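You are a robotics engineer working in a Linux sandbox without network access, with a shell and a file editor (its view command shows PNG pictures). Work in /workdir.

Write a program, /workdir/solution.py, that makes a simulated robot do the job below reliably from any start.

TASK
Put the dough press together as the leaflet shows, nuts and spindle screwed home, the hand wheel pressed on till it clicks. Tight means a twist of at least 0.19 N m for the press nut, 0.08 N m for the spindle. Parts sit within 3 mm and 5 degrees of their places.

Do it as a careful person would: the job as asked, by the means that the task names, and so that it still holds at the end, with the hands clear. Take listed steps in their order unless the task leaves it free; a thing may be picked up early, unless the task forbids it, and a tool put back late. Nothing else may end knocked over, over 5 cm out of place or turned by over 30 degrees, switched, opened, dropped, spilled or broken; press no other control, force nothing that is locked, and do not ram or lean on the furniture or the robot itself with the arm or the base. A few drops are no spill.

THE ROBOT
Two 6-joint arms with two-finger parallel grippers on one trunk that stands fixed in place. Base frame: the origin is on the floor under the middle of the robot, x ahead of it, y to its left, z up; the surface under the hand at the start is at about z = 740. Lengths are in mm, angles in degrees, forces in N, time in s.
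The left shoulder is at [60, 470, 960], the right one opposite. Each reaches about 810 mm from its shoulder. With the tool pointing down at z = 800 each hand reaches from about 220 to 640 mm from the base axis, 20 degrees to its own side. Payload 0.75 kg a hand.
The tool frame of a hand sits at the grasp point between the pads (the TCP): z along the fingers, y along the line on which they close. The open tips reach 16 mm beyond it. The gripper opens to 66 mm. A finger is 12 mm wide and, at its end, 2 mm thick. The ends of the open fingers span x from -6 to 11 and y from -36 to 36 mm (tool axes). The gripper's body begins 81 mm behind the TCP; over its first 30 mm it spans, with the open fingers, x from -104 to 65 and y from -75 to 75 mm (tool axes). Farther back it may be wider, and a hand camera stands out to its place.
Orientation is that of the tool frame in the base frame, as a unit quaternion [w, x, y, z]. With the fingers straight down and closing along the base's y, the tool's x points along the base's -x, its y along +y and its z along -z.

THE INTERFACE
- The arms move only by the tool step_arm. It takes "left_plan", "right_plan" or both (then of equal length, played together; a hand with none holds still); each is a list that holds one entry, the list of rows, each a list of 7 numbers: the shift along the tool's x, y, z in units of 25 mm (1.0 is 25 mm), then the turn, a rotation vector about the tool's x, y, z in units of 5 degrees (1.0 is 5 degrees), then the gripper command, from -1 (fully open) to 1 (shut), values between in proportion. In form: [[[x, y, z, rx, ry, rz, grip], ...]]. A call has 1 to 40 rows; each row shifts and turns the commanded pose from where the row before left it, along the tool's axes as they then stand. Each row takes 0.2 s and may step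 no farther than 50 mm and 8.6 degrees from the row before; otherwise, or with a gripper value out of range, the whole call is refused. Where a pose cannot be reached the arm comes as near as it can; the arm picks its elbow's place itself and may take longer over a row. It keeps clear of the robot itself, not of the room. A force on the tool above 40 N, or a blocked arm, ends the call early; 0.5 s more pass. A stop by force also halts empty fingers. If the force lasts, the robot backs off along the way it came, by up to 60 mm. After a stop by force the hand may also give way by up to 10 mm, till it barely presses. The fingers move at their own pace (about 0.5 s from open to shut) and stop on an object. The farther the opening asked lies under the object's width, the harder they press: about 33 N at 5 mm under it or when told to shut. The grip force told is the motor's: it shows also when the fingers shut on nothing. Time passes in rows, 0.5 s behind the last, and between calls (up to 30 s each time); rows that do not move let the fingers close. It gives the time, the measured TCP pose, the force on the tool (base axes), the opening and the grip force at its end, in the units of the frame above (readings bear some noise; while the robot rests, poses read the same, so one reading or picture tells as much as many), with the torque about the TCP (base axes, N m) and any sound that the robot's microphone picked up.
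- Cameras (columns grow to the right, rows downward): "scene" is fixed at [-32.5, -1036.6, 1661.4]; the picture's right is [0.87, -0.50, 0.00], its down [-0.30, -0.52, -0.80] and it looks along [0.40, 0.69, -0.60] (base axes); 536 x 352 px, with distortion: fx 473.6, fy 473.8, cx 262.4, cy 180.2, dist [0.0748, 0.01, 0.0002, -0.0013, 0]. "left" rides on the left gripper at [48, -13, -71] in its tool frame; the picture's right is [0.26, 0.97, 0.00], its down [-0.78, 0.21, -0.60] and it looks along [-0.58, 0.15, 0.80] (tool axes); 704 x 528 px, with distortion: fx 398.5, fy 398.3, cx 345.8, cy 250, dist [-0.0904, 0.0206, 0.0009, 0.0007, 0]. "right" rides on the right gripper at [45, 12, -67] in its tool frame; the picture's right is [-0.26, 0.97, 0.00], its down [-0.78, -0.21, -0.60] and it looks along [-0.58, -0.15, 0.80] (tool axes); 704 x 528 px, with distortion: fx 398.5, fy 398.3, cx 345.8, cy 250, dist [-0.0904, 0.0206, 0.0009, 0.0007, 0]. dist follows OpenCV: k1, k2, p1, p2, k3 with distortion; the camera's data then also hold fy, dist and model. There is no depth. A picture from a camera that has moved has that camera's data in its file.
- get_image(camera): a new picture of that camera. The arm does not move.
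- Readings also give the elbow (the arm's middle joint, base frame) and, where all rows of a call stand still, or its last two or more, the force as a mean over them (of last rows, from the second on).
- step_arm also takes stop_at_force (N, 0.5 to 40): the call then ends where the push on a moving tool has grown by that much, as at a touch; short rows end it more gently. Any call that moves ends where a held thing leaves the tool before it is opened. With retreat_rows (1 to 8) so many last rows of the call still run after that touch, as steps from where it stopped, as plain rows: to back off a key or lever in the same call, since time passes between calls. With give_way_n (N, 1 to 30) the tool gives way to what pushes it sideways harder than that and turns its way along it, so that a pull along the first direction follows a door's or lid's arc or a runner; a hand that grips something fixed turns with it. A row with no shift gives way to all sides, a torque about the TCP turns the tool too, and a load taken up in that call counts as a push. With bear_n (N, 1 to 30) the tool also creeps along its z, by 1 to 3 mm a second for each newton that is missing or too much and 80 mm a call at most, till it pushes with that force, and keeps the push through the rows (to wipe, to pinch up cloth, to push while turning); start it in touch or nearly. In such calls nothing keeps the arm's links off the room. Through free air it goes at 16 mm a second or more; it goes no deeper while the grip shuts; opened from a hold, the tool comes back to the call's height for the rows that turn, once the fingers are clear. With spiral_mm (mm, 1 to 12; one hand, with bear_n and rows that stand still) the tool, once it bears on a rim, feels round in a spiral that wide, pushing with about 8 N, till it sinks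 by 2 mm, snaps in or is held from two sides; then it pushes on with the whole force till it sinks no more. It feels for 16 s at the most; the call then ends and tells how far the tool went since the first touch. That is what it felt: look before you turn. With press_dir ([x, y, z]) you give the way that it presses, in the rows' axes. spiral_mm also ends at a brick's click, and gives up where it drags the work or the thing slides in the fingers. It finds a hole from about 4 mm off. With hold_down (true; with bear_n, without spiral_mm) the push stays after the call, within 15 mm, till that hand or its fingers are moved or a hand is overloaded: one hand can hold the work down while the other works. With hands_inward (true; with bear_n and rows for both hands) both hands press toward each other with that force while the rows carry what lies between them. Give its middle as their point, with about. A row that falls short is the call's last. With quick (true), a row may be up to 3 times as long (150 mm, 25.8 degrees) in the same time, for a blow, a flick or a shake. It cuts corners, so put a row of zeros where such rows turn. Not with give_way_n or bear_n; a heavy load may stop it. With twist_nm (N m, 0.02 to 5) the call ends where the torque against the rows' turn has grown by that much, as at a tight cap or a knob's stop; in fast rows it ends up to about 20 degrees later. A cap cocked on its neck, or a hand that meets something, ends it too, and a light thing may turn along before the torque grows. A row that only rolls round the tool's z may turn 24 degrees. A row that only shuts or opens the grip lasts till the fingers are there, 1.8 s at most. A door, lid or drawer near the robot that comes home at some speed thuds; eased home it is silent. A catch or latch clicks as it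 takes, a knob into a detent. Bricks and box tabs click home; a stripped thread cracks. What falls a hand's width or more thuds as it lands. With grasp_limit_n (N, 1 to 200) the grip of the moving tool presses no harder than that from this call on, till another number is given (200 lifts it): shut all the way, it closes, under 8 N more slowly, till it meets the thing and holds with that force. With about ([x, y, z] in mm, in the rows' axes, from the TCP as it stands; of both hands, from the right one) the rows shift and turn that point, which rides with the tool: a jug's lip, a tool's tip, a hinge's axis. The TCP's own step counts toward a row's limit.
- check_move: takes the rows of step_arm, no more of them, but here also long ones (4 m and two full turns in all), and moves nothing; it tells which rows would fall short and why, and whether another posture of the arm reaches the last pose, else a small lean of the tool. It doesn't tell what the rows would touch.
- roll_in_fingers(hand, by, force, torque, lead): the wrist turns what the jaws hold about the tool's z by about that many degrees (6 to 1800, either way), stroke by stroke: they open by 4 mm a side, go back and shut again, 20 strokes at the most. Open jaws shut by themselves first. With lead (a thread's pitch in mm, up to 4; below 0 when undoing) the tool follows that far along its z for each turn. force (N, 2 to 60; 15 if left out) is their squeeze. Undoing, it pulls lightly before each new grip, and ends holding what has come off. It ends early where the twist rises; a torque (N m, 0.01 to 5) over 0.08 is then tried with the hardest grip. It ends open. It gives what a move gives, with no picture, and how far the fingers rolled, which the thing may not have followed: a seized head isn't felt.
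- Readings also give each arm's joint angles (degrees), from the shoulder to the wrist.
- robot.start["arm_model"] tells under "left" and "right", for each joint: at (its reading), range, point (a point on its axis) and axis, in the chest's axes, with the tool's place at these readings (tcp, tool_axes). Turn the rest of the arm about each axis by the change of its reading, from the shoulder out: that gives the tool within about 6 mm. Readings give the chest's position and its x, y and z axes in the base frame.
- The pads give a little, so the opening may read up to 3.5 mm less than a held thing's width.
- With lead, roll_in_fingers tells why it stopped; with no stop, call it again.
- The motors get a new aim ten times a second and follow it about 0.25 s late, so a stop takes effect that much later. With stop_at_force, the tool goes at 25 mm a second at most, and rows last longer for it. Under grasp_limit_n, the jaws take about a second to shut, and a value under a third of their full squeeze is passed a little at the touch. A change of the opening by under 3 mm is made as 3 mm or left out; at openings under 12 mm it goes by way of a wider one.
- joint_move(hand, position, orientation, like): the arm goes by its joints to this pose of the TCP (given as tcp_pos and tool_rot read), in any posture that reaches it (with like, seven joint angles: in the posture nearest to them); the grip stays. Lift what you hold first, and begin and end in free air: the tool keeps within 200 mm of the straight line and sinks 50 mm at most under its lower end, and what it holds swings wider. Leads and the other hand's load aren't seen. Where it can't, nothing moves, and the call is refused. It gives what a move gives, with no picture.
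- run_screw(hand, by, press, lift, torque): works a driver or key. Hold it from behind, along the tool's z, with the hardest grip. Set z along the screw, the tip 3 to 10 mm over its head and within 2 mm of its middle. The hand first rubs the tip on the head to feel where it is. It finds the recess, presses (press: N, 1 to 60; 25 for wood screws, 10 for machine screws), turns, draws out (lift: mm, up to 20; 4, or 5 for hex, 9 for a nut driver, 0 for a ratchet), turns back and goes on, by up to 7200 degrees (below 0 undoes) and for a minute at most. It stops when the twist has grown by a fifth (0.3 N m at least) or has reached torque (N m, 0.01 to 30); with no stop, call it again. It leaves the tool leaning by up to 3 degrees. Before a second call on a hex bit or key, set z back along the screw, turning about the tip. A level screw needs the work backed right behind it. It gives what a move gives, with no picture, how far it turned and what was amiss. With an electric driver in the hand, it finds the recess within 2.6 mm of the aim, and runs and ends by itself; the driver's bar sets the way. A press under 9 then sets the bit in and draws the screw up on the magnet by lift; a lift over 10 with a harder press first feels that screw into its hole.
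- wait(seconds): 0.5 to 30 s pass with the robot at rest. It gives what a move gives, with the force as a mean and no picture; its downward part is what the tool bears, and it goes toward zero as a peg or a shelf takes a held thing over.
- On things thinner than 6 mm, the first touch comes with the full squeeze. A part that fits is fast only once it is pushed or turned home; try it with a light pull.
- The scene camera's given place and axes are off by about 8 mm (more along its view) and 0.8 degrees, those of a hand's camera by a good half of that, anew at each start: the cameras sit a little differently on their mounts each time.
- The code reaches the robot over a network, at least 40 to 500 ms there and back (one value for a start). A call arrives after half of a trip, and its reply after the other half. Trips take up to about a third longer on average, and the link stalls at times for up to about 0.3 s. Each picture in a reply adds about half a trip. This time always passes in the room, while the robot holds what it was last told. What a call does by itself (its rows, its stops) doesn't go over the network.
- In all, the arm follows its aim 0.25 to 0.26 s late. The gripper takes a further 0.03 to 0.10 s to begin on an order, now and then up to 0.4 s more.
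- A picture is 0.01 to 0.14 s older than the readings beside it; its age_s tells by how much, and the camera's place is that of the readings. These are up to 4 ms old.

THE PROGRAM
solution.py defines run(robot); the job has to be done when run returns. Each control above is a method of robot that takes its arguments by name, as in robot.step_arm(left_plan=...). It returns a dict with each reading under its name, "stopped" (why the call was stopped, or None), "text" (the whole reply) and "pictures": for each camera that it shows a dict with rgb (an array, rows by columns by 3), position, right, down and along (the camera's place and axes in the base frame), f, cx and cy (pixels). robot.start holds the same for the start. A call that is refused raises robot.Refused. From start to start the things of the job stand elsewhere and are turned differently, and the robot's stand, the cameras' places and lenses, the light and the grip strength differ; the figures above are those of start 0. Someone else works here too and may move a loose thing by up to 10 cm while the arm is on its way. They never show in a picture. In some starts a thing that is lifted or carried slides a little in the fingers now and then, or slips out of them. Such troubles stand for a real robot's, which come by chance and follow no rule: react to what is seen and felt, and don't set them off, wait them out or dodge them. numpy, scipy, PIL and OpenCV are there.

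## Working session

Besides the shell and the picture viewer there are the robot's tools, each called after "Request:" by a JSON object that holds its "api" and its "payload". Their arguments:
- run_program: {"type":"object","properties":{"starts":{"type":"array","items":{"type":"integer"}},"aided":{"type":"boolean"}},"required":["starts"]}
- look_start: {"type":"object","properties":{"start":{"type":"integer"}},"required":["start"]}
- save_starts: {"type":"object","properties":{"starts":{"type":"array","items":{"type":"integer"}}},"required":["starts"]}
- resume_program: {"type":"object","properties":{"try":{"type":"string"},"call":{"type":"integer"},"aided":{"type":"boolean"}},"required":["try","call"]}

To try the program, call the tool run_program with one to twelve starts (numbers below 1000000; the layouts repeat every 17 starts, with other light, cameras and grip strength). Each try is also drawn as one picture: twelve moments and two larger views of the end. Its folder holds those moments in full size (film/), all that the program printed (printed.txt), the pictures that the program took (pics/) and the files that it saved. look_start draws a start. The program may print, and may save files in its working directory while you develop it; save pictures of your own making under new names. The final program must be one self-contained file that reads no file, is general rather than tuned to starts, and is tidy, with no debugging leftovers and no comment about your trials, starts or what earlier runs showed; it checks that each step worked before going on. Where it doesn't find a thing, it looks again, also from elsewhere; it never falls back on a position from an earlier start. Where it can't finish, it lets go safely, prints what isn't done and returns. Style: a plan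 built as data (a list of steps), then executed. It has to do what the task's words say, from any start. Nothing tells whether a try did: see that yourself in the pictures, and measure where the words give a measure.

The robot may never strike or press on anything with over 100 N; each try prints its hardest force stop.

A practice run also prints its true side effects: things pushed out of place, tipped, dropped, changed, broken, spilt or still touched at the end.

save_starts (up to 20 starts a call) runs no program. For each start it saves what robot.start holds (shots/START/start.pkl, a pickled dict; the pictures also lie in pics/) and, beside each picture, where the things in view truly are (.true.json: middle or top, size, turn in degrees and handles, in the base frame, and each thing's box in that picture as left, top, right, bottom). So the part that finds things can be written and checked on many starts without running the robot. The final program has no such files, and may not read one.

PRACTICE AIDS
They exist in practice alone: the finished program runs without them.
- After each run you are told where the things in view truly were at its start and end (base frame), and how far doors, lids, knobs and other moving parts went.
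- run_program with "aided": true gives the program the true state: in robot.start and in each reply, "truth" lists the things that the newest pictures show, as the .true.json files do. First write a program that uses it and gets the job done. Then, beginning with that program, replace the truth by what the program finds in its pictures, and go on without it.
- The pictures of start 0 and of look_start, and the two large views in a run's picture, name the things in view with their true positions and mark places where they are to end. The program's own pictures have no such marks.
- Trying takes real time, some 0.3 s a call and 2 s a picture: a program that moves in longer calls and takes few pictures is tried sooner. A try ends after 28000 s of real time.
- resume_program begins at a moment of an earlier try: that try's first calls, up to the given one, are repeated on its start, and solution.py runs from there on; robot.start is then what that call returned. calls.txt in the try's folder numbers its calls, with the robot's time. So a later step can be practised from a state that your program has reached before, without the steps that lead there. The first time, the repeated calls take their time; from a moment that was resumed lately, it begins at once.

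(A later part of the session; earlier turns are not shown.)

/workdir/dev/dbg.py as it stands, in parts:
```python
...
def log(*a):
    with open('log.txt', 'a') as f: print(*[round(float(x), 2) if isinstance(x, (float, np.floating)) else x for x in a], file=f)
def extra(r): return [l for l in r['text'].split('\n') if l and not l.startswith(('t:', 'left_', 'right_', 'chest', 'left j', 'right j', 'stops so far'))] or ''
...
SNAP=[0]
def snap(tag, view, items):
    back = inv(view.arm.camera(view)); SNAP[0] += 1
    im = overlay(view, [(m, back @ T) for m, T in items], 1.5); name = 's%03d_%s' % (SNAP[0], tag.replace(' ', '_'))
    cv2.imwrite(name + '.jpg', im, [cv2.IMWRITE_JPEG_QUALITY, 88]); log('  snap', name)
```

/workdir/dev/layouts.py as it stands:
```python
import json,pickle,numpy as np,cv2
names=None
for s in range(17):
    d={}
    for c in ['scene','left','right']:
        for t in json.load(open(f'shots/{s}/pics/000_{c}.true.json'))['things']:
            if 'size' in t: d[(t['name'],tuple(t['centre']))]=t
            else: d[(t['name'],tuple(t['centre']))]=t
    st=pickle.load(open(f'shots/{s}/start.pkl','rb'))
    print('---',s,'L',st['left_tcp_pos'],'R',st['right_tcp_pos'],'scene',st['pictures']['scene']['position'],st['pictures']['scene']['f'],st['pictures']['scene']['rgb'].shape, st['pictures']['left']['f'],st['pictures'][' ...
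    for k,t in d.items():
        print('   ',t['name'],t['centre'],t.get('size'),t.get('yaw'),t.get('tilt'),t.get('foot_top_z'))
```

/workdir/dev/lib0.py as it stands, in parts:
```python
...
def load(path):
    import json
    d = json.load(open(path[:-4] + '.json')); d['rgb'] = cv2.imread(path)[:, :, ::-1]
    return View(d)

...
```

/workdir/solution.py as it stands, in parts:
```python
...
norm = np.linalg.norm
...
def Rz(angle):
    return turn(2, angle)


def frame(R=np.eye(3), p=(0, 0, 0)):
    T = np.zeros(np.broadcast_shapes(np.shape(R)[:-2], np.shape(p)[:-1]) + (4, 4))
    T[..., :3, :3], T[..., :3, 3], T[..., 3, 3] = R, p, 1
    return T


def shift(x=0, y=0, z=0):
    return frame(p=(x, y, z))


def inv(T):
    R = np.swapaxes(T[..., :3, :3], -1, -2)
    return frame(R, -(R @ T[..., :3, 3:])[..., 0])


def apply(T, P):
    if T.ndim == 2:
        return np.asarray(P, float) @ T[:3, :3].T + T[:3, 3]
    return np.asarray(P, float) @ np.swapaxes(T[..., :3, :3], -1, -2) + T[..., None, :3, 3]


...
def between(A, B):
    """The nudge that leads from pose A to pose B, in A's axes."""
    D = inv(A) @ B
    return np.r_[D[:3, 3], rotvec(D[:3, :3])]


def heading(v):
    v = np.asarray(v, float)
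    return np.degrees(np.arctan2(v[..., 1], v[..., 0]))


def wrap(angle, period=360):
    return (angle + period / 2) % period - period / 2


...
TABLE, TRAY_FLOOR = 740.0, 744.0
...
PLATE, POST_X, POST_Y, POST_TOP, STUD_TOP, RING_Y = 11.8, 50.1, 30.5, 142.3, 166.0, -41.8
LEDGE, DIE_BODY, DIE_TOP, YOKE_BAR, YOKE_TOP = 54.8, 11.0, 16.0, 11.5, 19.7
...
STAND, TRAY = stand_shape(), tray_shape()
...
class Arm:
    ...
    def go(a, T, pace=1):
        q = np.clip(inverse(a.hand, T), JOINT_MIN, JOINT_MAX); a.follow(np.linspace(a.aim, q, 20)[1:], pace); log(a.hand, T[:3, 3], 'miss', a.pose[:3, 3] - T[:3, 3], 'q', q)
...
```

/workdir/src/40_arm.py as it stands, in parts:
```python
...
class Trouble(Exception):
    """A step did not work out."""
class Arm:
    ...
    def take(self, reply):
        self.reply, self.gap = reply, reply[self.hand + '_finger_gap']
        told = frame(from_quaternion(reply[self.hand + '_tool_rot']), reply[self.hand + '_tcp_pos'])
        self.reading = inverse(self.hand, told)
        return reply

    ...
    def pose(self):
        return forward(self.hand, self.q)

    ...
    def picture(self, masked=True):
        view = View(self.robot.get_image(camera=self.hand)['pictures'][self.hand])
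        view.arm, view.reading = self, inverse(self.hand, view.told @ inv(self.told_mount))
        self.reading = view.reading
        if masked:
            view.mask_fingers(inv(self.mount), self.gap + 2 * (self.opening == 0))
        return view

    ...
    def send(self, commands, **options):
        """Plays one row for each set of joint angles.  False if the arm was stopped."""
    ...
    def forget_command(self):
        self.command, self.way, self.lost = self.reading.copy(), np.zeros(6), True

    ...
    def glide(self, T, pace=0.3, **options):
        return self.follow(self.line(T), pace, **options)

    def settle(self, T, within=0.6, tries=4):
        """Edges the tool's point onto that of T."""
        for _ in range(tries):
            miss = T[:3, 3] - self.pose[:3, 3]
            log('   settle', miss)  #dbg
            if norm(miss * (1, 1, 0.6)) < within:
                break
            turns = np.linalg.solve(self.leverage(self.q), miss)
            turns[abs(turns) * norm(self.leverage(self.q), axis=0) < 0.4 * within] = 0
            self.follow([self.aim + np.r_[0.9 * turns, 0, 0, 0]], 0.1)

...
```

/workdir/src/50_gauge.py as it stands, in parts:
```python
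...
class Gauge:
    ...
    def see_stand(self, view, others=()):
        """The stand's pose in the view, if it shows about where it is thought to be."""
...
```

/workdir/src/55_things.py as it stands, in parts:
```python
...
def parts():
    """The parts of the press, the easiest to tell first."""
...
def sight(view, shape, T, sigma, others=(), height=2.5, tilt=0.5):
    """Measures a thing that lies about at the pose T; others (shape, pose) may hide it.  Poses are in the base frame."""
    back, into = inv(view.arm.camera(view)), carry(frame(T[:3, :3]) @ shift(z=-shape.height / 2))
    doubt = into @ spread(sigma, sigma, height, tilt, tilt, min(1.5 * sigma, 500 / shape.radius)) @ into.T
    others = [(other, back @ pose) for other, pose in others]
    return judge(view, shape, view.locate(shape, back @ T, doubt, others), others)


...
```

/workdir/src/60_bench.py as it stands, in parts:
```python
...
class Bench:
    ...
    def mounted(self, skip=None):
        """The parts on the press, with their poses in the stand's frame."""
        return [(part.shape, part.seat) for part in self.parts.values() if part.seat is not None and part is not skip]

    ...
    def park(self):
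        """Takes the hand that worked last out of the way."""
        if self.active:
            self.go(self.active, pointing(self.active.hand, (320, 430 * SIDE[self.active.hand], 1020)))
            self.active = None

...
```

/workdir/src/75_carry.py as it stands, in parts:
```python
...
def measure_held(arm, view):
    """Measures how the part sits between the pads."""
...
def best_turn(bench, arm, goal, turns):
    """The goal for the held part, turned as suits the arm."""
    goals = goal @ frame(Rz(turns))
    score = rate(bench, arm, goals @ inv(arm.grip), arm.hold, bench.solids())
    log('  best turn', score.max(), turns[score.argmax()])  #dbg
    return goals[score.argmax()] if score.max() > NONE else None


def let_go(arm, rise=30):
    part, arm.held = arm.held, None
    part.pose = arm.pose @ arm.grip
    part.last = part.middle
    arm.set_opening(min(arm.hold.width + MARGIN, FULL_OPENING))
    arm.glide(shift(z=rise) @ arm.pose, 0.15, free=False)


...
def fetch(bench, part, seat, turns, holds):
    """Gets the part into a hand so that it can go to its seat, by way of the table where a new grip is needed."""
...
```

View /workdir/start0/pics/000_scene.png

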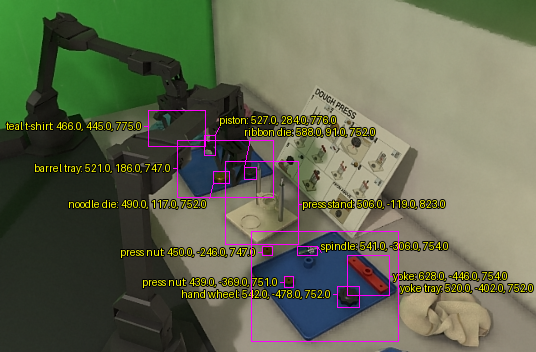

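```bash
cd /workdir
cat > src/85_seat.py <<'EOF'


# ---------------------------------------------------------------- putting parts on the press

# Where a part ends in the stand's frame, how far above that it first meets what guides it, the part that guides it,
# and the turns at which it fits.
Seat = namedtuple('Seat', 'part place entry base turns', defaults=[None, ANY_TURN])


def sight_mounted(bench, view, stand, part, pose, sigma, height):
    others = [(STAND, stand)] + [(shape, stand @ seat) for shape, seat in bench.mounted(part)]
    if view.arm.held:
        others.append((view.arm.held.shape, view.arm.pose @ view.arm.grip))
    return sight(view, part.shape, stand @ pose, sigma, others, height, 0.4)


def aim(bench, arm, seat, place):
    """Where, by a new picture, the held part has to go to lie at place on the stand."""
    view = arm.picture()
    measure_held(arm, view)
    stand = bench.see_stand(view)
    if stand is None:
        return None
    goal = stand @ place
    snap('aim', view, [(STAND, stand), (arm.held.shape, arm.pose @ arm.grip)] + [(s, stand @ p) for s, p in bench.mounted()])  #dbg
    if seat.base:
        base = bench.parts[seat.base]
        sighting = sight_mounted(bench, view, stand, base, base.seat, 0.5, 0.5)
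        log('  base', base.name, sighting[1:], between(stand @ base.seat, sighting.pose))  #dbg
        if sighting.quality > base.least:
            goal[:2, 3] = (sighting.pose @ inv(base.seat) @ place)[:2, 3]
    compare(bench, arm, stand)  #dbg
    return goal


def line_up(bench, arm, seat):
    """Brings the held part to just above its seat's entry, and gives the part's goal."""
    goal = best_turn(bench, arm, bench.gauge.stand @ seat.place, seat.turns)
    if goal is None:
        raise Trouble('the %s cannot be brought to its place in this grip' % seat.part)
    place = inv(bench.gauge.stand) @ goal
    bench.go(arm, shift(z=seat.entry + 30) @ goal @ inv(arm.grip))
    for rise in (12, 4):
        seen = aim(bench, arm, seat, place)
        goal = goal if seen is None else seen
        arm.glide(shift(z=seat.entry + rise) @ goal @ inv(arm.grip), 0.1)
    arm.settle(shift(z=seat.entry + 3) @ goal @ inv(arm.grip), 0.4, 5)
    return goal


def short_of(arm, goal):
    return (arm.pose @ arm.grip - goal)[2, 3]


def lower_in(bench, arm, seat, depth):
    """Lowers the held part by depth into its guide."""
    for attempt in range(4):
        goal = line_up(bench, arm, seat)
        arm.glide(shift(z=seat.entry - min(depth, 5) - 2) @ goal @ inv(arm.grip), 0.04, free=False)
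        log('  lowered', seat.entry, between(goal, arm.pose @ arm.grip), arm.reply[arm.hand + '_contact_force'])  #dbg
        aim(bench, arm, seat, inv(bench.gauge.stand) @ goal)  #dbg
        if short_of(arm, goal) > seat.entry - 2:
            arm.feel(6, 4)
            log('  felt', seat.entry, between(goal, arm.pose @ arm.grip), arm.reply[arm.hand + '_contact_force'])  #dbg
            aim(bench, arm, seat, inv(bench.gauge.stand) @ goal)  #dbg
        if short_of(arm, goal) < seat.entry - 2:
            if depth > 5:
                arm.glide(shift(z=seat.entry - depth - short_of(arm, goal) - 2) @ arm.pose, 0.1, free=False)
                log('  deeper', seat.entry, between(goal, arm.pose @ arm.grip), arm.reply[arm.hand + '_contact_force'])  #dbg
            return goal
    raise Trouble('the %s does not go in' % seat.part)


def check_seat(bench, arm, part, place):
    view = arm.picture()
    stand = bench.see_stand(view)
    if stand is None:
        stand = bench.gauge.stand
    sighting = sight_mounted(bench, view, stand, part, place, 1, 3)
    log('  seated', part.name, sighting[1:], between(stand @ place, sighting.pose))  #dbg
    snap('seated', view, [(STAND, stand), (part.shape, sighting.pose)])  #dbg
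    compare(bench, arm, stand)  #dbg


def lay_in(bench, seat):
    part = bench.parts[seat.part]
    arm = fetch(bench, part, seat.place, seat.turns, part.holds)
    goal = lower_in(bench, arm, seat, seat.entry)
    place = seat.place @ frame(Rz(heading((inv(bench.gauge.stand) @ goal)[:2, 0])))
    let_go(arm, 40)
    part.seat = place
    check_seat(bench, arm, part, place)


def screw_on(bench, seat, lead, torque):
    part = bench.parts[seat.part]
    arm = fetch(bench, part, seat.place, seat.turns, part.holds[:1])
    goal = line_up(bench, arm, seat)
    arm.glide(shift(z=seat.entry - 5) @ goal @ inv(arm.grip), 0.04, free=False)
    log('  lowered', seat.entry, between(goal, arm.pose @ arm.grip), arm.reply[arm.hand + '_contact_force'])  #dbg
    aim(bench, arm, seat, inv(bench.gauge.stand) @ goal)  #dbg
    for _ in range(4):
        reply = arm.take(bench.robot.roll_in_fingers(hand=arm.hand, by=1800, force=15, torque=torque, lead=lead))
        arm.forget_command()
        log('  rolled', reply['t'], between(goal, arm.pose @ arm.grip), extra(reply))  #dbg
        aim(bench, arm, seat, inv(bench.gauge.stand) @ goal)  #dbg
        if reply['stopped']:
            break
    let_go(arm, 40)
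    part.seat = seat.place
    check_seat(bench, arm, part, seat.place)
EOF
cat > src/90_plan.py <<'EOF'


# ---------------------------------------------------------------- the plan

def on_axis(z):
    return shift(0, POST_Y, z)


NUT_TRAVEL = STUD_TOP - POST_TOP - YOKE_BAR
PLAN = [
    ('check the hand cameras', check_cameras),
    ('look over the left side', survey, 'left'),
    ('look over the right side', survey, 'right'),
    ('slide the stand within reach', bring_stand_near),
    ('lay the noodle die in the cradle', lay_in, Seat('noodle die', on_axis(LEDGE), 4)),
    ('lay the ribbon die in its ring', lay_in, Seat('ribbon die', shift(0, RING_Y, PLATE), 5.8)),
    ('set the barrel on the die', lay_in, Seat('barrel', on_axis(LEDGE + DIE_BODY), 5, 'noodle die')),
    ('put the piston in the barrel', lay_in, Seat('piston', on_axis(LEDGE + DIE_TOP + 4), 49, 'barrel')),
    ('put the yoke on the studs', lay_in, Seat('yoke', on_axis(POST_TOP), STUD_TOP - POST_TOP, None, np.array([0, 180]))),
    ('screw the first nut home', screw_on, Seat('first nut', shift(POST_X, POST_Y, POST_TOP + YOKE_BAR), NUT_TRAVEL), 1.0, 0.25),
]


def run(robot):
    bench = Bench(robot)
    first = restore(bench)  #dbg
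    for number, (name, action, *arguments) in enumerate(PLAN):
        if number < first: continue  #dbg
        checkpoint(bench, number, name)  #dbg
        try:
            action(bench, *arguments)
        except Trouble as trouble:
            print('Not done: %s (%s)' % (name, trouble))
            log('TROUBLE', trouble)  #dbg
            return
    checkpoint(bench, len(PLAN), 'end')  #dbg
    bench.park()
EOF
python - <<'EOF'
import re
p='/workdir/src/40_arm.py'; s=open(p).read()
s=s.replace('''        """Edges the tool's point onto that of T."""
        for _ in range(tries):
            miss = T[:3, 3] - self.pose[:3, 3]
''','''        """Edges the tool's point, or the foot of what it holds, to where it would be at T."""
        for _ in range(tries):
            miss = ((T - self.pose) @ (self.grip if self.held else np.eye(4)))[:3, 3]
''')
s+='''
    def feel(self, force, width):
        """Bears down and feels round for an opening."""
        down = (-self.pose[2, :3]).tolist()
        self.send([self.command] * 3, bear_n=force, spiral_mm=width, press_dir=down)
        self.forget_command()
'''
open(p,'w').write(s)
EOF
cat >> dev/dbg.py <<'EOF'
RESUME = None
def checkpoint(bench, number, name):
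    t = max(a.reply['t'] for a in bench.arms.values())
    log('=== STEP', number, name, 't', t, 'cpu', time.process_time(), 'calls', CALLS[0])
    ix = lambda a: None if a is None else a.name
    d = dict(number=number, state=bench.gauge.state.copy(), doubt=bench.gauge.doubt.copy(), found=bench.stand_found, active=bench.active and bench.active.hand, calls=CALLS[0], snap=SNAP[0],
             things={t.name: {k: v for k, v in vars(t).items() if k not in ('shape', 'holds', 'name', 'hand', 'least')} for t in bench.things},
             arms={h: {k: v for k, v in vars(a).items() if k not in ('robot', 'error', 'reply', 'held', 'hold')} for h, a in bench.arms.items()})
    pickle.dump(d, open('state_%02d.pkl' % number, 'wb'))
CALLS = [0]; TRUTH = {}
def restore(bench):
    robot = bench.robot
    class Spy:
        start, Refused = robot.start, robot.Refused
        def __getattr__(self, name):
            def call(**k):
                CALLS[0] += 1
                r = getattr(robot, name)(**k)
                if name == 'get_image': TRUTH['now'] = r.get('truth')
                return r
            return call
    bench.robot = Spy()
    for a in bench.arms.values(): a.robot = bench.robot
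    if not RESUME: return 0
    d = pickle.load(open(RESUME, 'rb'))
    bench.gauge.state[:], bench.gauge.doubt, bench.stand_found, bench.active = d['state'], d['doubt'], d['found'], bench.arms.get(d['active'])
    for t in bench.things: vars(t).update(d['things'][t.name])
    for h, a in bench.arms.items(): vars(a).update(d['arms'][h])
    CALLS[0] = d['calls']
    return d['number']
def compare(bench, arm, stand):
    tr = TRUTH.get('now') or []
    st = [t for t in tr if t['name'] == 'press stand']
    if not st: return
    S = frame(Rz(st[0]['yaw']), (*st[0]['centre'][:2], TABLE))
    S = min([S @ frame(Rz(k)) for k in (0, 90, 180, 270)], key=lambda s: abs(wrap(heading(s[:2, 0]) - heading(stand[:2, 0]))))
    near = [(t['name'], apply(inv(S), t['centre']).round(1).tolist()) for t in tr if 'centre' in t and t is not st[0] and norm(apply(inv(S), t['centre'])[:2]) < 90]
    log('  truth', near, 'believed held', apply(inv(stand) @ arm.pose @ arm.grip, (0, 0, arm.held.shape.height / 2)) if arm.held else None, 'stand', st[0]['centre'], st[0]['yaw'])
EOF
cat > dev/build.py <<'EOF'
import glob, sys, re
mode = sys.argv[1] if len(sys.argv) > 1 else 'dev'
s = ''.join(open(f).read() for f in sorted(glob.glob('/workdir/src/*.py')))
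if mode == 'final':
    s = ''.join(l for l in s.splitlines(True) if not l.rstrip().endswith('#dbg'))
else:
    s += open('/workdir/dev/dbg.py').read()
    if mode != 'dev':
        d = glob.glob('/workdir/runs/%s*' % mode)[0]
        s += '\nRESUME = %r\n' % ('%s/state_%02d.pkl' % (d, int(sys.argv[2])))
        import pickle; print(d, 'calls', pickle.load(open('%s/state_%02d.pkl' % (d, int(sys.argv[2])), 'rb'))['calls'])
compile(s, 'solution.py', 'exec')
open('/workdir/solution.py', 'w').write(s)
print(len(s.splitlines()), 'lines')
EOF
python dev/build.py; cat shots/17/*left*.true.json 2>/dev/null | head -50 || ls shots; ls shots | head
```

```text
1678 lines
0
1
10
11
12
13
14
15
16
2
```

```bash
cd /workdir; python -c "
import json,glob
for f in glob.glob('shots/1/pics/*scene*.true.json'):
    d=json.load(open(f)); print(str(d)[:2500])
"; python dev/layouts.py | grep -i -E "stand|start|^[0-9]" | cut -c1-150 | head -40
```

```text
{'time_s': 0.0, 'things': [{'name': 'press stand', 'centre': [557.0, -123.0, 823.0], 'size': [150.0, 160.0, 166.0], 'yaw': -170.0, 'tilt': 0, 'foot_top_z': [740.0, 906.0], 'box': [199, 130, 267, 195]}, {'name': 'ribbon die', 'centre': [484.0, 176.0, 752.0], 'size': [52.0, 52.0, 16.0], 'yaw': -179.0, 'tilt': 0, 'foot_top_z': [744.0, 760.0], 'box': [167, 246, 186, 265]}, {'name': 'noodle die', 'centre': [455.0, 79.0, 752.0], 'size': [52.0, 52.0, 16.0], 'yaw': 140.0, 'tilt': 0, 'foot_top_z': [744.0, 760.0], 'box': [199, 228, 216, 247]}, {'name': 'press barrel', 'centre': [576.0, 197.0, 773.0], 'size': [51.0, 51.0, 58.0], 'yaw': -31.0, 'tilt': 0, 'foot_top_z': [744.0, 802.0], 'box': [137, 225, 159, 248]}, {'name': 'piston', 'centre': [480.0, 242.0, 776.0], 'size': [43.0, 43.0, 64.0], 'yaw': 71.0, 'tilt': 0, 'foot_top_z': [744.0, 808.0], 'box':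 [152, 265, 168, 281]}, {'name': 'yoke', 'centre': [629.0, -451.0, 754.0], 'size': [126.0, 26.0, 20.0], 'yaw': 165.0, 'tilt': 0, 'foot_top_z': [744.0, 764.0], 'box': [275, 72, 302, 106]}, {'name': 'press nut', 'centre': [488.0, -371.0, 751.0], 'size': [26.0, 26.0, 15.0], 'yaw': 66.0, 'tilt': 0, 'foot_top_z': [744.0, 759.0], 'box': [300, 126, 308, 135]}, {'name': 'press nut', 'centre': [482.0, -244.0, 747.0], 'size': [26.0, 26.0, 15.0], 'yaw': 178.0, 'tilt': 0, 'foot_top_z': [740.0, 755.0], 'box': [274, 154, 282, 163]}, {'name': 'spindle', 'centre': [572.0, -387.0, 754.0], 'size': [22.0, 22.0, 54.0], 'yaw': -128.0, 'tilt': 80, 'foot_top_z': [739.0, 770.0], 'box': [280, 108, 296, 115]}, {'name': 'hand wheel', 'centre': [489.0, -462.0, 752.0], 'size': [51.0, 51.0, 16.0], 'yaw': -163.0, 'tilt': 0, 'foot_top_z': [744.0, 760.0], 'box': [314, 106, 331, 121]}, {'name': 'barrel tray', 'centre': [555.0, 157.0, 747.0], 'size': [250.0, 280.0, 14.0], 'yaw': -90.0, 'tilt': 0, 'foot_top_z': [740.0, 754.0], 'box': [100, 175, 222, 299]}, {'name': 'yoke tray', 'centre': [560.0, -385.0, 752.0], 'size': [250.0, 280.0, 24.0], 'yaw': -91.0, 'tilt': 0, 'foot_top_z': [740.0, 764.0], 'box': [233, 65, 348, 167]}]}
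    press stand [506.0, -119.0, 823.0] [150.0, 160.0, 166.0] -80.0 0 [740.0, 906.0]
    press stand [557.0, -123.0, 823.0] [150.0, 160.0, 166.0] -170.0 0 [740.0, 906.0]
    press stand [490.0, -42.0, 823.0] [150.0, 160.0, 166.0] -115.0 0 [740.0, 906.0]
    press stand [591.0, -8.0, 823.0] [150.0, 160.0, 166.0] -129.0 0 [740.0, 906.0]
    press stand [511.0, -8.0, 823.0] [150.0, 160.0, 166.0] -15.0 0 [740.0, 906.0]
    press stand [521.0, -73.0, 823.0] [150.0, 160.0, 166.0] 84.0 0 [740.0, 906.0]
    press stand [528.0, -21.0, 823.0] [150.0, 160.0, 166.0] -107.0 0 [740.0, 906.0]
    press stand [406.0, 27.0, 823.0] [150.0, 160.0, 166.0] -73.0 0 [740.0, 906.0]
    press stand [596.0, 138.0, 823.0] [150.0, 160.0, 166.0] 93.0 0 [740.0, 906.0]
    press stand [533.0, 4.0, 823.0] [150.0, 160.0, 166.0] -85.0 0 [740.0, 906.0]
    press stand [487.0, -20.0, 823.0] [150.0, 160.0, 166.0] -92.0 0 [740.0, 906.0]
    press stand [500.0, 56.0, 823.0] [150.0, 160.0, 166.0] -75.0 0 [740.0, 906.0]
    press stand [609.0, 112.0, 823.0] [150.0, 160.0, 166.0] -96.0 0 [740.0, 906.0]
    press stand [411.0, -28.0, 823.0] [150.0, 160.0, 166.0] -68.0 0 [740.0, 906.0]
    press stand [438.0, 4.0, 823.0] [150.0, 160.0, 166.0] 109.0 0 [740.0, 906.0]
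    press stand [472.0, 122.0, 823.0] [150.0, 160.0, 166.0] 32.0 0 [740.0, 906.0]
    press stand [566.0, -25.0, 823.0] [150.0, 160.0, 166.0] -91.0 0 [740.0, 906.0]
```

Request:
{"api": "run_program", "payload": {"starts": [0,7], "aided": true}}

```text
start 0: the program ran to its end; ended at 738 s after 344 calls; force stops 0; side effects: none; picture: runs/011_start0/film.png
truly, at the start (base frame, mm): press stand middle [506.0, -119.0, 823.0], turned -80.0 degrees; ribbon die middle [588.0, 91.0, 752.0], turned 26.0 degrees; noodle die middle [490.0, 117.0, 752.0], turned 48.0 degrees; press barrel middle [580.0, 191.0, 773.0], turned -80.0 degrees; piston middle [527.0, 284.0, 776.0], turned 67.0 degrees; yoke middle [628.0, -446.0, 754.0], turned 92.0 degrees; press nut middle [439.0, -369.0, 751.0], turned 23.0 degrees; press nut middle [450.0, -246.0, 747.0], turned -75.0 degrees; spindle middle [541.0, -306.0, 754.0], turned 165.0 degrees; hand wheel middle [542.0, -478.0, 752.0], turned -48.0 degrees; barrel tray middle [521.0, 186.0, 747.0], turned -92.0 degrees; yoke tray middle [520.0, -402.0, 752.0], turned -88.0 degrees; teal t-shirt middle [466.0, 445.0, 775.0], its own corners (two of the hem, then the upper outer ends) [[532.0, 441.0, 741.0], [474.0, 440.0, 741.0], [432.0, 539.0, 741.0], [521.0, 367.0, 746.0]], the middle of its top edge [379.0, 446.0, 748.0], 19% lying open
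truly, at the end (base frame, mm): press stand middle [303.0, -40.0, 823.0], turned 11.0 degrees; ribbon die middle [311.0, -82.0, 762.0], turned 6.0 degrees; noodle die middle [297.0, -10.0, 803.0], turned -47.0 degrees; press barrel middle [297.0, -9.0, 835.0], turned -71.0 degrees; piston middle [297.0, -8.0, 843.0], turned 17.0 degrees; yoke middle [297.0, -10.0, 892.0], turned -170.0 degrees; press nut middle [439.0, -369.0, 751.0], turned 23.0 degrees; press nut middle [346.0, -1.0, 906.0], turned -163.0 degrees; spindle middle [542.0, -303.0, 754.0], turned 109.0 degrees; hand wheel middle [542.0, -478.0, 752.0], turned -48.0 degrees; teal t-shirt middle [466.0, 445.0, 775.0], its own corners (two of the hem, then the upper outer ends) [[532.0, 441.0, 741.0], [474.0, 440.0, 741.0], [432.0, 539.0, 741.0], [521.0, 367.0, 746.0]], the middle of its top edge [379.0, 446.0, 748.0], 19% lying open; yoke tray middle [520.0, -402.0, 752.0], turned -88.0 degrees; barrel tray middle [521.0, 186.0, 747.0], turned -92.0 degrees; blue tea towel middle [490.0, -727.0, 761.0], its own corners [[480.0, -672.0, 741.0], [561.0, -821.0, 741.0], [509.0, -817.0, 757.0], [394.0, -617.0, 741.0]], 23% lying open; pink t-shirt middle [685.0, 454.0, 774.0], its own corners (two of the hem, then the upper outer ends) [[705.0, 500.0, 741.0], [701.0, 434.0, 741.0], [711.0, 365.0, 741.0], [649.0, 525.0, 741.0]], the middle of its top edge [693.0, 416.0, 796.0], 18% lying open

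start 7: the program ran to its end; ended at 364 s after 181 calls; force stops 0; side effects: none; picture: runs/011_start7/film.png
truly, at the start (base frame, mm): press stand middle [406.0, 27.0, 823.0], turned -73.0 degrees; ribbon die middle [461.0, 357.0, 752.0], turned 140.0 degrees; noodle die middle [402.0, 201.0, 752.0], turned 95.0 degrees; press barrel middle [582.0, 354.0, 773.0], turned -121.0 degrees; piston middle [532.0, 220.0, 776.0], turned 108.0 degrees; yoke middle [572.0, -345.0, 754.0], turned -125.0 degrees; press nut middle [323.0, -125.0, 747.0], turned -73.0 degrees; press nut middle [334.0, -187.0, 747.0], turned 32.0 degrees; spindle middle [394.0, -385.0, 754.0], turned 1.0 degrees; hand wheel middle [481.0, -194.0, 752.0], turned -171.0 degrees; yoke tray middle [510.0, -290.0, 752.0], turned -90.0 degrees; barrel tray middle [510.0, 270.0, 747.0], turned -90.0 degrees; press leaflet middle [777.0, -25.0, 873.0], turned -91.0 degrees
truly, at the end (base frame, mm): press stand middle [322.0, -7.0, 823.0], turned -137.0 degrees; ribbon die middle [461.0, 357.0, 752.0], turned 140.0 degrees; noodle die middle [402.0, 201.0, 752.0], turned 95.0 degrees; press barrel middle [582.0, 354.0, 773.0], turned -121.0 degrees; piston middle [532.0, 220.0, 776.0], turned 108.0 degrees; yoke middle [572.0, -345.0, 754.0], turned -125.0 degrees; press nut middle [353.0, -137.0, 747.0], turned -40.0 degrees; press nut middle [334.0, -187.0, 747.0], turned 32.0 degrees; spindle middle [394.0, -385.0, 754.0], turned 1.0 degrees; hand wheel middle [481.0, -194.0, 752.0], turned -171.0 degrees; teal t-shirt middle [466.0, 545.0, 775.0], its own corners (two of the hem, then the upper outer ends) [[532.0, 541.0, 741.0], [474.0, 540.0, 741.0], [431.0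, 640.0, 741.0], [521.0, 467.0, 746.0]], the middle of its top edge [379.0, 546.0, 748.0], 19% lying open; barrel tray middle [510.0, 270.0, 747.0], turned -90.0 degrees
Not done: slide the stand within reach (the stand is not within reach)
```

```bash
cd /workdir; grep -v "^    send\|snap" runs/011_start0/log.txt | cut -c1-260 | sed -n 1,140p
```

```text
=== STEP 0 check the hand cameras t 0.0 cpu 0.61 calls 0
    regain [ 0.03  0.33  0.33  0.02 -0.13 -0.01] 
fingers left [0.91 0.93 0.93] [ 2.58  0.01 -7.36  0.19  0.11  0.11]
  route left [ 320.  430. 1020.] cost 0.0 room 30.0 1 1
    regain [ 0.08  0.29  0.21 -0.11 -0.04  0.06] 
fingers right [0.92 0.93 0.92] [  0.36   2.64 -16.94  -0.09   0.11   0.07]
  route right [ 320. -430. 1020.] cost 0.0 room 30.0 1 1
=== STEP 1 look over the left side t 31.6 cpu 3.16 calls 20
  route left [ 332.17  109.74 1059.  ] cost 0.0 room 30.0 1 1
  search [(0.77, 441, [513.0, -143.0, 276.0]), (0.57, 415, [579.0, -132.0, 96.0]), (0.32, 417, [513.0, -110.0, 312.0]), (0.3, 339, [667.0, -209.0, 12.0]), (0.33, 200, [436.0, -165.0, 120.0])]
  route left [397.46 -36.39 964.05] cost 0.0 room 30.0 1 1
  stand left 0.75 611.86 [-4.49  3.13 -1.07  0.49 -0.3   0.18] 2.65
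  route left [462.29   7.16 964.  ] cost 0.0 room 30.0 1 1
  stand left 0.76 539.36 [ 0.16 -3.21  0.28 -0.38  0.08 -0.07] 2.04
  route left [351.09  19.65 950.65] cost 0.0 room 30.0 1 1
  stand left 0.74 552.72 [-0.43  0.85  0.24  0.18  0.03  0.07] 0.4
  route left [366.36 -89.8  975.5 ] cost 0.0 room 30.0 1 1
  stand left 0.78 630.72 [-2.58  0.11  0.82  0.13  0.25  0.27] 3.1
  route left [ 326.02  120.97 1028.21] cost 0.0 room 30.0 1 1
  route left [ 266.74  133.25 1031.35] cost 0.0 room 30.0 1 1
  route left [ 262.61  290.87 1031.35] cost 0.0 room 30.0 1 1
  route left [ 382.1   235.47 1024.74] cost 0.0 room 30.0 1 1
  route left [ 378.14  367.79 1024.74] cost 0.0 room 30.0 1 1
  stand left 0.75 424.68 [ 1.25 -0.42  0.04 -0.01 -0.06 -0.04] 0.89
  stand left 0.72 437.88 [ 2.07 -0.15  0.63 -0.01 -0.15 -0.02] 1.6
  stand left 0.65 107.65 [ 1.24 -1.42  0.66 -0.05 -0.09 -0.12] 0.53
  stand left 0 0 [-0.02  0.53 -0.32  0.06  0.06  0.06] 0.38
  stand left 0 0 [ 0.08 -0.12  0.   -0.01  0.   -0.  ] 0.01
  find left tray [([517.0, 182.0, 742.0], 0.54, 0.82, 1.36, 204.0), ([517.0, 182.0, 741.0], 0.56, 0.82, 1.36, 204.0), ([514.0, 183.0, 740.0], 0.55, 0.77, 1.32, 223.0)]
  find noodle die [([486.0, 110.0, 741.0], 0.71, 0.93, 1.64, 117.22), ([483.0, 111.0, 742.0], 0.74, 0.87, 1.61, 91.03), ([485.0, 112.0, 742.0], 0.67, 0.93, 1.59, 142.9)]
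  find ribbon die [([585.0, 84.0, 741.0], 0.69, 0.9, 1.53, 74.76), ([585.0, 82.0, 741.0], 0.73, 0.91, 1.52, 100.04), ([582.0, 84.0, 744.0], 0.74, 0.9, 1.51, 102.88)]
  find piston [([525.0, 281.0, 743.0], 0.77, 0.94, 1.69, 87.96), ([524.0, 280.0, 743.0], 0.74, 0.95, 1.67, 74.13), ([523.0, 279.0, 743.0], 0.77, 0.95, 1.65, 72.96)]
  find barrel [([576.0, 186.0, 744.0], 0.84, 1.0, 1.84, 107.6), ([575.0, 185.0, 743.0], 0.81, 1.0, 1.81, 101.01), ([577.0, 184.0, 743.0], 0.81, 1.0, 1.81, 91.12)]
=== STEP 2 look over the right side t 65.1 cpu 16.99 calls 40
  route left [ 320.  430. 1020.] cost 0.0 room 30.0 1 1
  route right [ 402.03 -175.49  968.34] cost 0.0 room 30.0 1 1
  stand right 0.78 615.1 [-6.11 14.    1.55  1.37 -0.66  1.48] 1.73
  route right [ 410.15 -101.15  977.6 ] cost 0.0 room 30.0 1 1
  stand right 0.78 568.29 [ 0.48  0.12 -0.73  0.02  0.01  0.09] 0.4
  route right [ 319.24 -234.04  943.9 ] cost 0.0 room 30.0 1 1
  stand right 0.73 560.11 [ 2.27  0.96  0.07  0.11 -0.17 -0.24] 1.43
  route right [ 463.04 -220.53  971.89] cost 0.0 room 30.0 1 1
  stand right 0.76 595.2 [-0.87 -0.44  0.56 -0.07  0.07 -0.03] 0.56
  route right [ 327.18 -124.47 1020.09] cost 0.0 room 30.0 1 1
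  route right [ 266.59 -138.51 1024.89] cost 0.0 room 30.0 1 1
  route right [ 260.72 -295.78 1024.89] cost 0.0 room 30.0 1 1
  route right [ 381.34 -239.51 1017.27] cost 0.0 room 30.0 1 1
  route right [ 376.08 -371.36 1017.27] cost 0.0 room 30.0 1 1
  stand right 0.77 448.01 [-0.28 -0.76 -0.87 -0.09 -0.13  0.09] 1.47
  stand right 0.77 262.79 [ 0.06 -0.61 -0.88 -0.11 -0.2   0.16] 1.92
  stand right 0.74 521.4 [-0.93  1.16  0.53  0.13 -0.03  0.06] 1.41
  stand right 0.75 527.65 [-0.95  0.77  0.54  0.1   0.07 -0.02] 0.81
  stand right 0.72 162.94 [-2.82  1.83  2.31  0.18  0.33  0.02] 4.39
  find right tray [([473.0, -403.0, 743.0], 0.62, 0.8, 1.38, 142.0), ([465.0, -403.0, 744.0], 0.55, 0.82, 1.34, 140.0), ([517.0, -403.0, 743.0], 0.6, 0.73, 1.33, 169.0)]
  find yoke [([625.0, -448.0, 745.0], 0.89, 0.92, 1.81, 84.47), ([627.0, -450.0, 743.0], 0.88, 0.92, 1.79, 84.39), ([628.0, -447.0, 743.0], 0.83, 0.95, 1.78, 69.81)]
  find hand wheel [([541.0, -480.0, 741.0], 0.86, 0.81, 1.63, 74.3), ([540.0, -482.0, 741.0], 0.82, 0.83, 1.57, 109.25), ([494.0, -635.0, 743.0], 0.25, 0.5, 0.69, 42.41)]
  find first nut [([446.0, -247.0, 741.0], 0.7, 0.96, 1.65, 38.09), ([446.0, -247.0, 741.0], 0.69, 0.96, 1.64, 49.66), ([449.0, -245.0, 741.0], 0.67, 0.93, 1.6, 42.7)]
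  find second nut [([437.0, -371.0, 742.0], 0.69, 0.85, 1.54, 46.13), ([438.0, -368.0, 742.0], 0.66, 0.87, 1.53, 43.52), ([437.0, -372.0, 742.0], 0.71, 0.81, 1.53, 41.18)]
  find spindle [([517.0, -299.0, 748.0], 0.6, 0.89, 1.45, 47.35), ([519.0, -301.0, 747.0], 0.59, 0.88, 1.43, 41.62), ([517.0, -302.0, 749.0], 0.62, 0.89, 1.4, 35.81)]
  find socket [([518.0, -344.0, 742.0], 0.82, 1.0, 1.82, 45.08), ([519.0, -341.0, 742.0], 0.82, 1.0, 1.82, 42.48), ([518.0, -343.0, 742.0], 0.79, 1.0, 1.79, 37.41)]
=== STEP 3 slide the stand within reach t 105.6 cpu 36.38 calls 59
 stand [ 503.81 -120.17  280.14] 364.43
 slide plan 22.12 right -1 22.0 [525.02 -65.49] [385.01 -45.24] [245. -25.] [299.64 -46.32 370.02] 10.46
  route right [ 445.97 -247.07  814.  ] cost 0.8 room 30.0 1 5
  loose first nut (0.7166449860844835, np.float64(0.9350866030340326), np.float64(1.651731589118516), 70.68513428201351) [ 2.11 -0.14 -0.71  0.08 -0.02 -0.01]
  loose first nut (0.0342566558718755, np.float64(0.0), np.float64(0.0342566558718755), 73.28763219851268) [ 1.84 -1.42 -0.01  0.01  0.01  0.  ]
  route right [525.   -65.5  927.39] cost 2.8 room 18.86 13 3
  stand right 0.78 144.0 [ 1.1  -1.21  0.22  0.09 -0.23 -0.14] 3.81
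  stand right 0.72 244.78 [ 1.35 -0.58  0.54  0.05 -0.2  -0.08] 2.54
   settle [-0.56  1.79  1.75]
   settle [-1.66 -0.91 -3.24]
  pull [490.   -60.44 837.39] miss [-17.59   9.77] lead [0. 0.] 13.7 [25.6, 16.7, -4.1] 834.42
  pull [455.   -55.38 837.39] miss [-17.5   14.51] lead [-12.31   6.84] 13.7 [20.9, 10.8, -4.0] 834.04
  pull [420.   -50.32 837.39] miss [ 26.89 -16.12] lead [-24.56  16.99] 0.0 [1.5, 3.0, 1.2] 824.85
  predicted [427.69 -79.91 337.05]
  route right [ 280.14 -188.05 1052.78] cost 0.4 room 30.0 3 1
    regain [ 0.03  0.95  0.41 -0.15 -0.27  0.15] 
  search [(0.8, 392, [457.0, -117.0, 300.0]), (0.23, 456, [457.0, -117.0, 36.0]), (0.23, 506, [435.0, -150.0, 96.0]), (0.33, 527, [435.0, -95.0, 348.0]), (0.21, 348, [468.0, -84.0, 180.0])]
  route right [ 367.31 -173.5   968.57] cost 0.0 room 30.0 1 1
  stand right 0.8 525.04 [ 0.68  0.56 -0.26 -0.03 -0.13 -0.15] 0.64
  route right [370.91 -98.95 977.67] cost 0.0 room 30.0 1 1
  stand right 0.78 533.26 [ 0.62  0.3  -0.19  0.11 -0.05 -0.02] 0.56
 stand [ 459.19 -117.78  305.4 ] 228.15
 slide plan 12.7 right 1 22.0 [ 513.08 -140.95] [431.54 -75.47] [350. -10.] [297.87 -36.89 355.95] 8.52
  route right [ 513.06 -140.96  927.39] cost 0.4 room 26.42 1 3
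  stand right 0.8 139.0 [-0.38 -0.62  0.71  0.02 -0.01 -0.05] 1.53
  stand right 0.75 249.0 [ 0.41 -0.27  0.81  0.01  0.   -0.08] 1.47
   settle [-0.73  0.17 -0.46]
  pull [ 492.68 -124.59  837.39] miss [-20.39  17.25] lead [0. 0.] 13.7 [24.6, 9.9, -4.3] 837.78
  pull [ 472.29 -108.22  837.39] miss [-33.32  36.68] lead [-14.27  12.07] 13.7 [24.5, -1.4, -5.5] 837.59
  pull [451.91 -91.85 837.39] miss [-51.2   53.44] lead [-37.6   37.75] 13.7 [-3.2, -0.4, 1.8] 838.09
  predicted [ 450.38 -117.39  301.3 ]
  route right [ 294.46 -213.27 1052.72] cost 0.0 room 26.04 1 1
    regain [-0.01  0.83  0.43 -0.08  0.04 -0.03] 
  search [(0.77, 507, [446.0, -121.0, 300.0]), (0.55, 454, [501.0, -77.0, 132.0]), (0.32, 313, [512.0, -121.0, 204.0]), (0.42, 435, [501.0, -99.0, 96.0]), (0.31, 309, [479.0, -55.0, 48.0])]
  route right [ 360.16 -173.75  968.53] cost 0.0 room 30.0 1 1
  stand right 0.79 520.45 [ 0.88 -0.4  -0.48 -0.06 -0.11 -0.29] 0.85
  route right [362.68 -99.51 977.66] cost 0.0 room 30.0 1 1
  stand right 0.78 540.09 [ 1.09  0.28 -0.36  0.06 -0.1  -0.07] 1.11
 stand [ 451.29 -117.6   302.27] 217.97
 slide plan 12.8 right 1 22.0 [ 503.83 -143.67] [441.91 -91.84] [380. -40.] [321.35 -40.82 329.47] 8.64
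  route right [ 503.81 -143.69  927.39] cost 0.4 room 26.5 1 3
  stand right 0.8 198.0 [-0.09 -0.71  0.63  0.02 -0.02 -0.1 ] 1.49
  stand right 0.75 269.0 [ 0.37 -0.21  0.64  0.03 -0.   -0.12] 1.16
   settle [-0.93 -0.48 -1.26]
  pull [ 488.34 -130.73  837.39] miss [-16.17  13.3 ] lead [0. 0.] 13.7 [20.4, 8.4, -3.7] 839.08
  pull [ 472.86 -117.77  837.39] miss [-26.59  29.05] lead [-11.32   9.31] 13.7 [24.8, 3.3, -5.4] 838.82
  pull [ 457.38 -104.81  837.39] miss [-34.29  39.99] lead [-29.93  29.65] 13.7 [-0.5, 0.1, 1.2] 839.01
  predicted [ 439.88 -114.99  298.13]
  route right [ 285.55 -213.45 1052.71] cost 0.0 room 27.36 1 1
    regain [-0.14  0.83  0.61  0.06 -0.02 -0.11] 
  search [(0.78, 494, [436.0, -119.0, 300.0]), (0.55, 435, [502.0, -86.0, 108.0]), (0.41, 449, [491.0, -75.0, 144.0]), (0.28, 383, [480.0, -53.0, 48.0]), (0.37, 440, [403.0, -86.0, 0.0])]
  route right [ 349.57 -172.82  968.53] cost 0.0 room 30.0 1 1
  stand right 0.79 520.56 [ 1.03  0.64 -0.45 -0.02 -0.15 -0.28] 1.3
  route right [351.26 -98.28 977.66] cost 0.0 room 30.0 1 1
  stand right 0.78 543.17 [ 1.17 -0.11 -0.45  0.02 -0.09 -0.11] 1.17
 stand [ 440.06 -114.88  298.57] 203.26
 slide plan 13.05 right -1 22.0 [442.89 -56.3 ] [343.94 -33.15] [245. -10.] [295.67 -39.54 361.09] 8.99
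  route right [442.87 -56.31 927.39] cost 0.4 room 28.29 1 3
  stand right 0.77 203.0 [ 0.81 -1.49 -0.15 -0.04 -0.19 -0.14] 2.57
  stand right 0.72 299.99 [ 1.33 -0.4  -0.14 -0.02 -0.21 -0.1 ] 1.78
   settle [-0.04  0.45  0.7 ]
  pull [418.14 -50.53 837.39] miss [-19.09   8.2 ] lead [0. 0.] 13.7 [20.7, 14.9, -5.2] 836.06
  pull [393.4  -44.74 837.39] miss [-20.64  13.22] lead [-13.36   5.74] 13.7 [20.8, 9.5, -6.1] 835.82
  pull [368.67 -38.95 837.39] miss [-18.3   12.79] lead [-27.81  14.99] 13.7 [21.6, 7.5, -5.6] 835.36
  pull [343.93 -33.16 837.39] miss [-5.63 -0.81] lead [-40.62  23.94] 13.7 [20.4, 7.3, -3.7] 835.15
  pull [319.2  -27.38 837.39] miss [-4.76 -1.17] lead [-44.56  23.37] 13.7 [19.1, 3.9, -0.4] 834.73
  pull [294.46 -21.59 837.39] miss [-8.84  0.42] lead [-47.89  22.55] 13.7 [21.6, 3.6, -4.0] 834.42
  pull [269.73 -15.8  837.39] miss [-19.51   1.7 ] lead [-54.08  22.85] 13.7 [-4.4, -1.8, 1.5] 834.9
  predicted [333.85 -53.42 351.85]
  route right [ 207.09 -185.52 1052.73] cost 0.4 room 30.0 3 1
    regain [-0.03  0.78  0.54 -0.09  0.06 -0.03] 
  search [(0.64, 488, [341.0, -35.0, 0.0]), (0.56, 372, [341.0, 9.0, 180.0]), (0.38, 384, [385.0, -57.0, 300.0]), (0.36, 422, [363.0, 9.0, 120.0]), (0.33, 384, [319.0, 9.0, 240.0])]
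  route right [ 267.26 -119.16  968.56] cost 0.0 room 30.0 1 1
  stand right 0.71 547.46 [ 0.79 -0.34 -1.36 -0.16  0.1  -0.29] 2.71
  route right [251.34 -46.22 977.68] cost 0.0 room 30.0 1 1
  stand right 0.72 461.8 [ 0.23 -0.48 -1.17 -0.24  0.03 -0.32] 4.68
 stand [341.4  -40.91   0.79] 56.03
 slide plan 12.38 right 1 22.0 [391.08  -9.72] [370.54  -9.86] [350. -10.] [307.51 -50.43  12.25] 11.56
  route right [391.06  -9.74 927.39] cost 0.4 room 27.62 1 3
```

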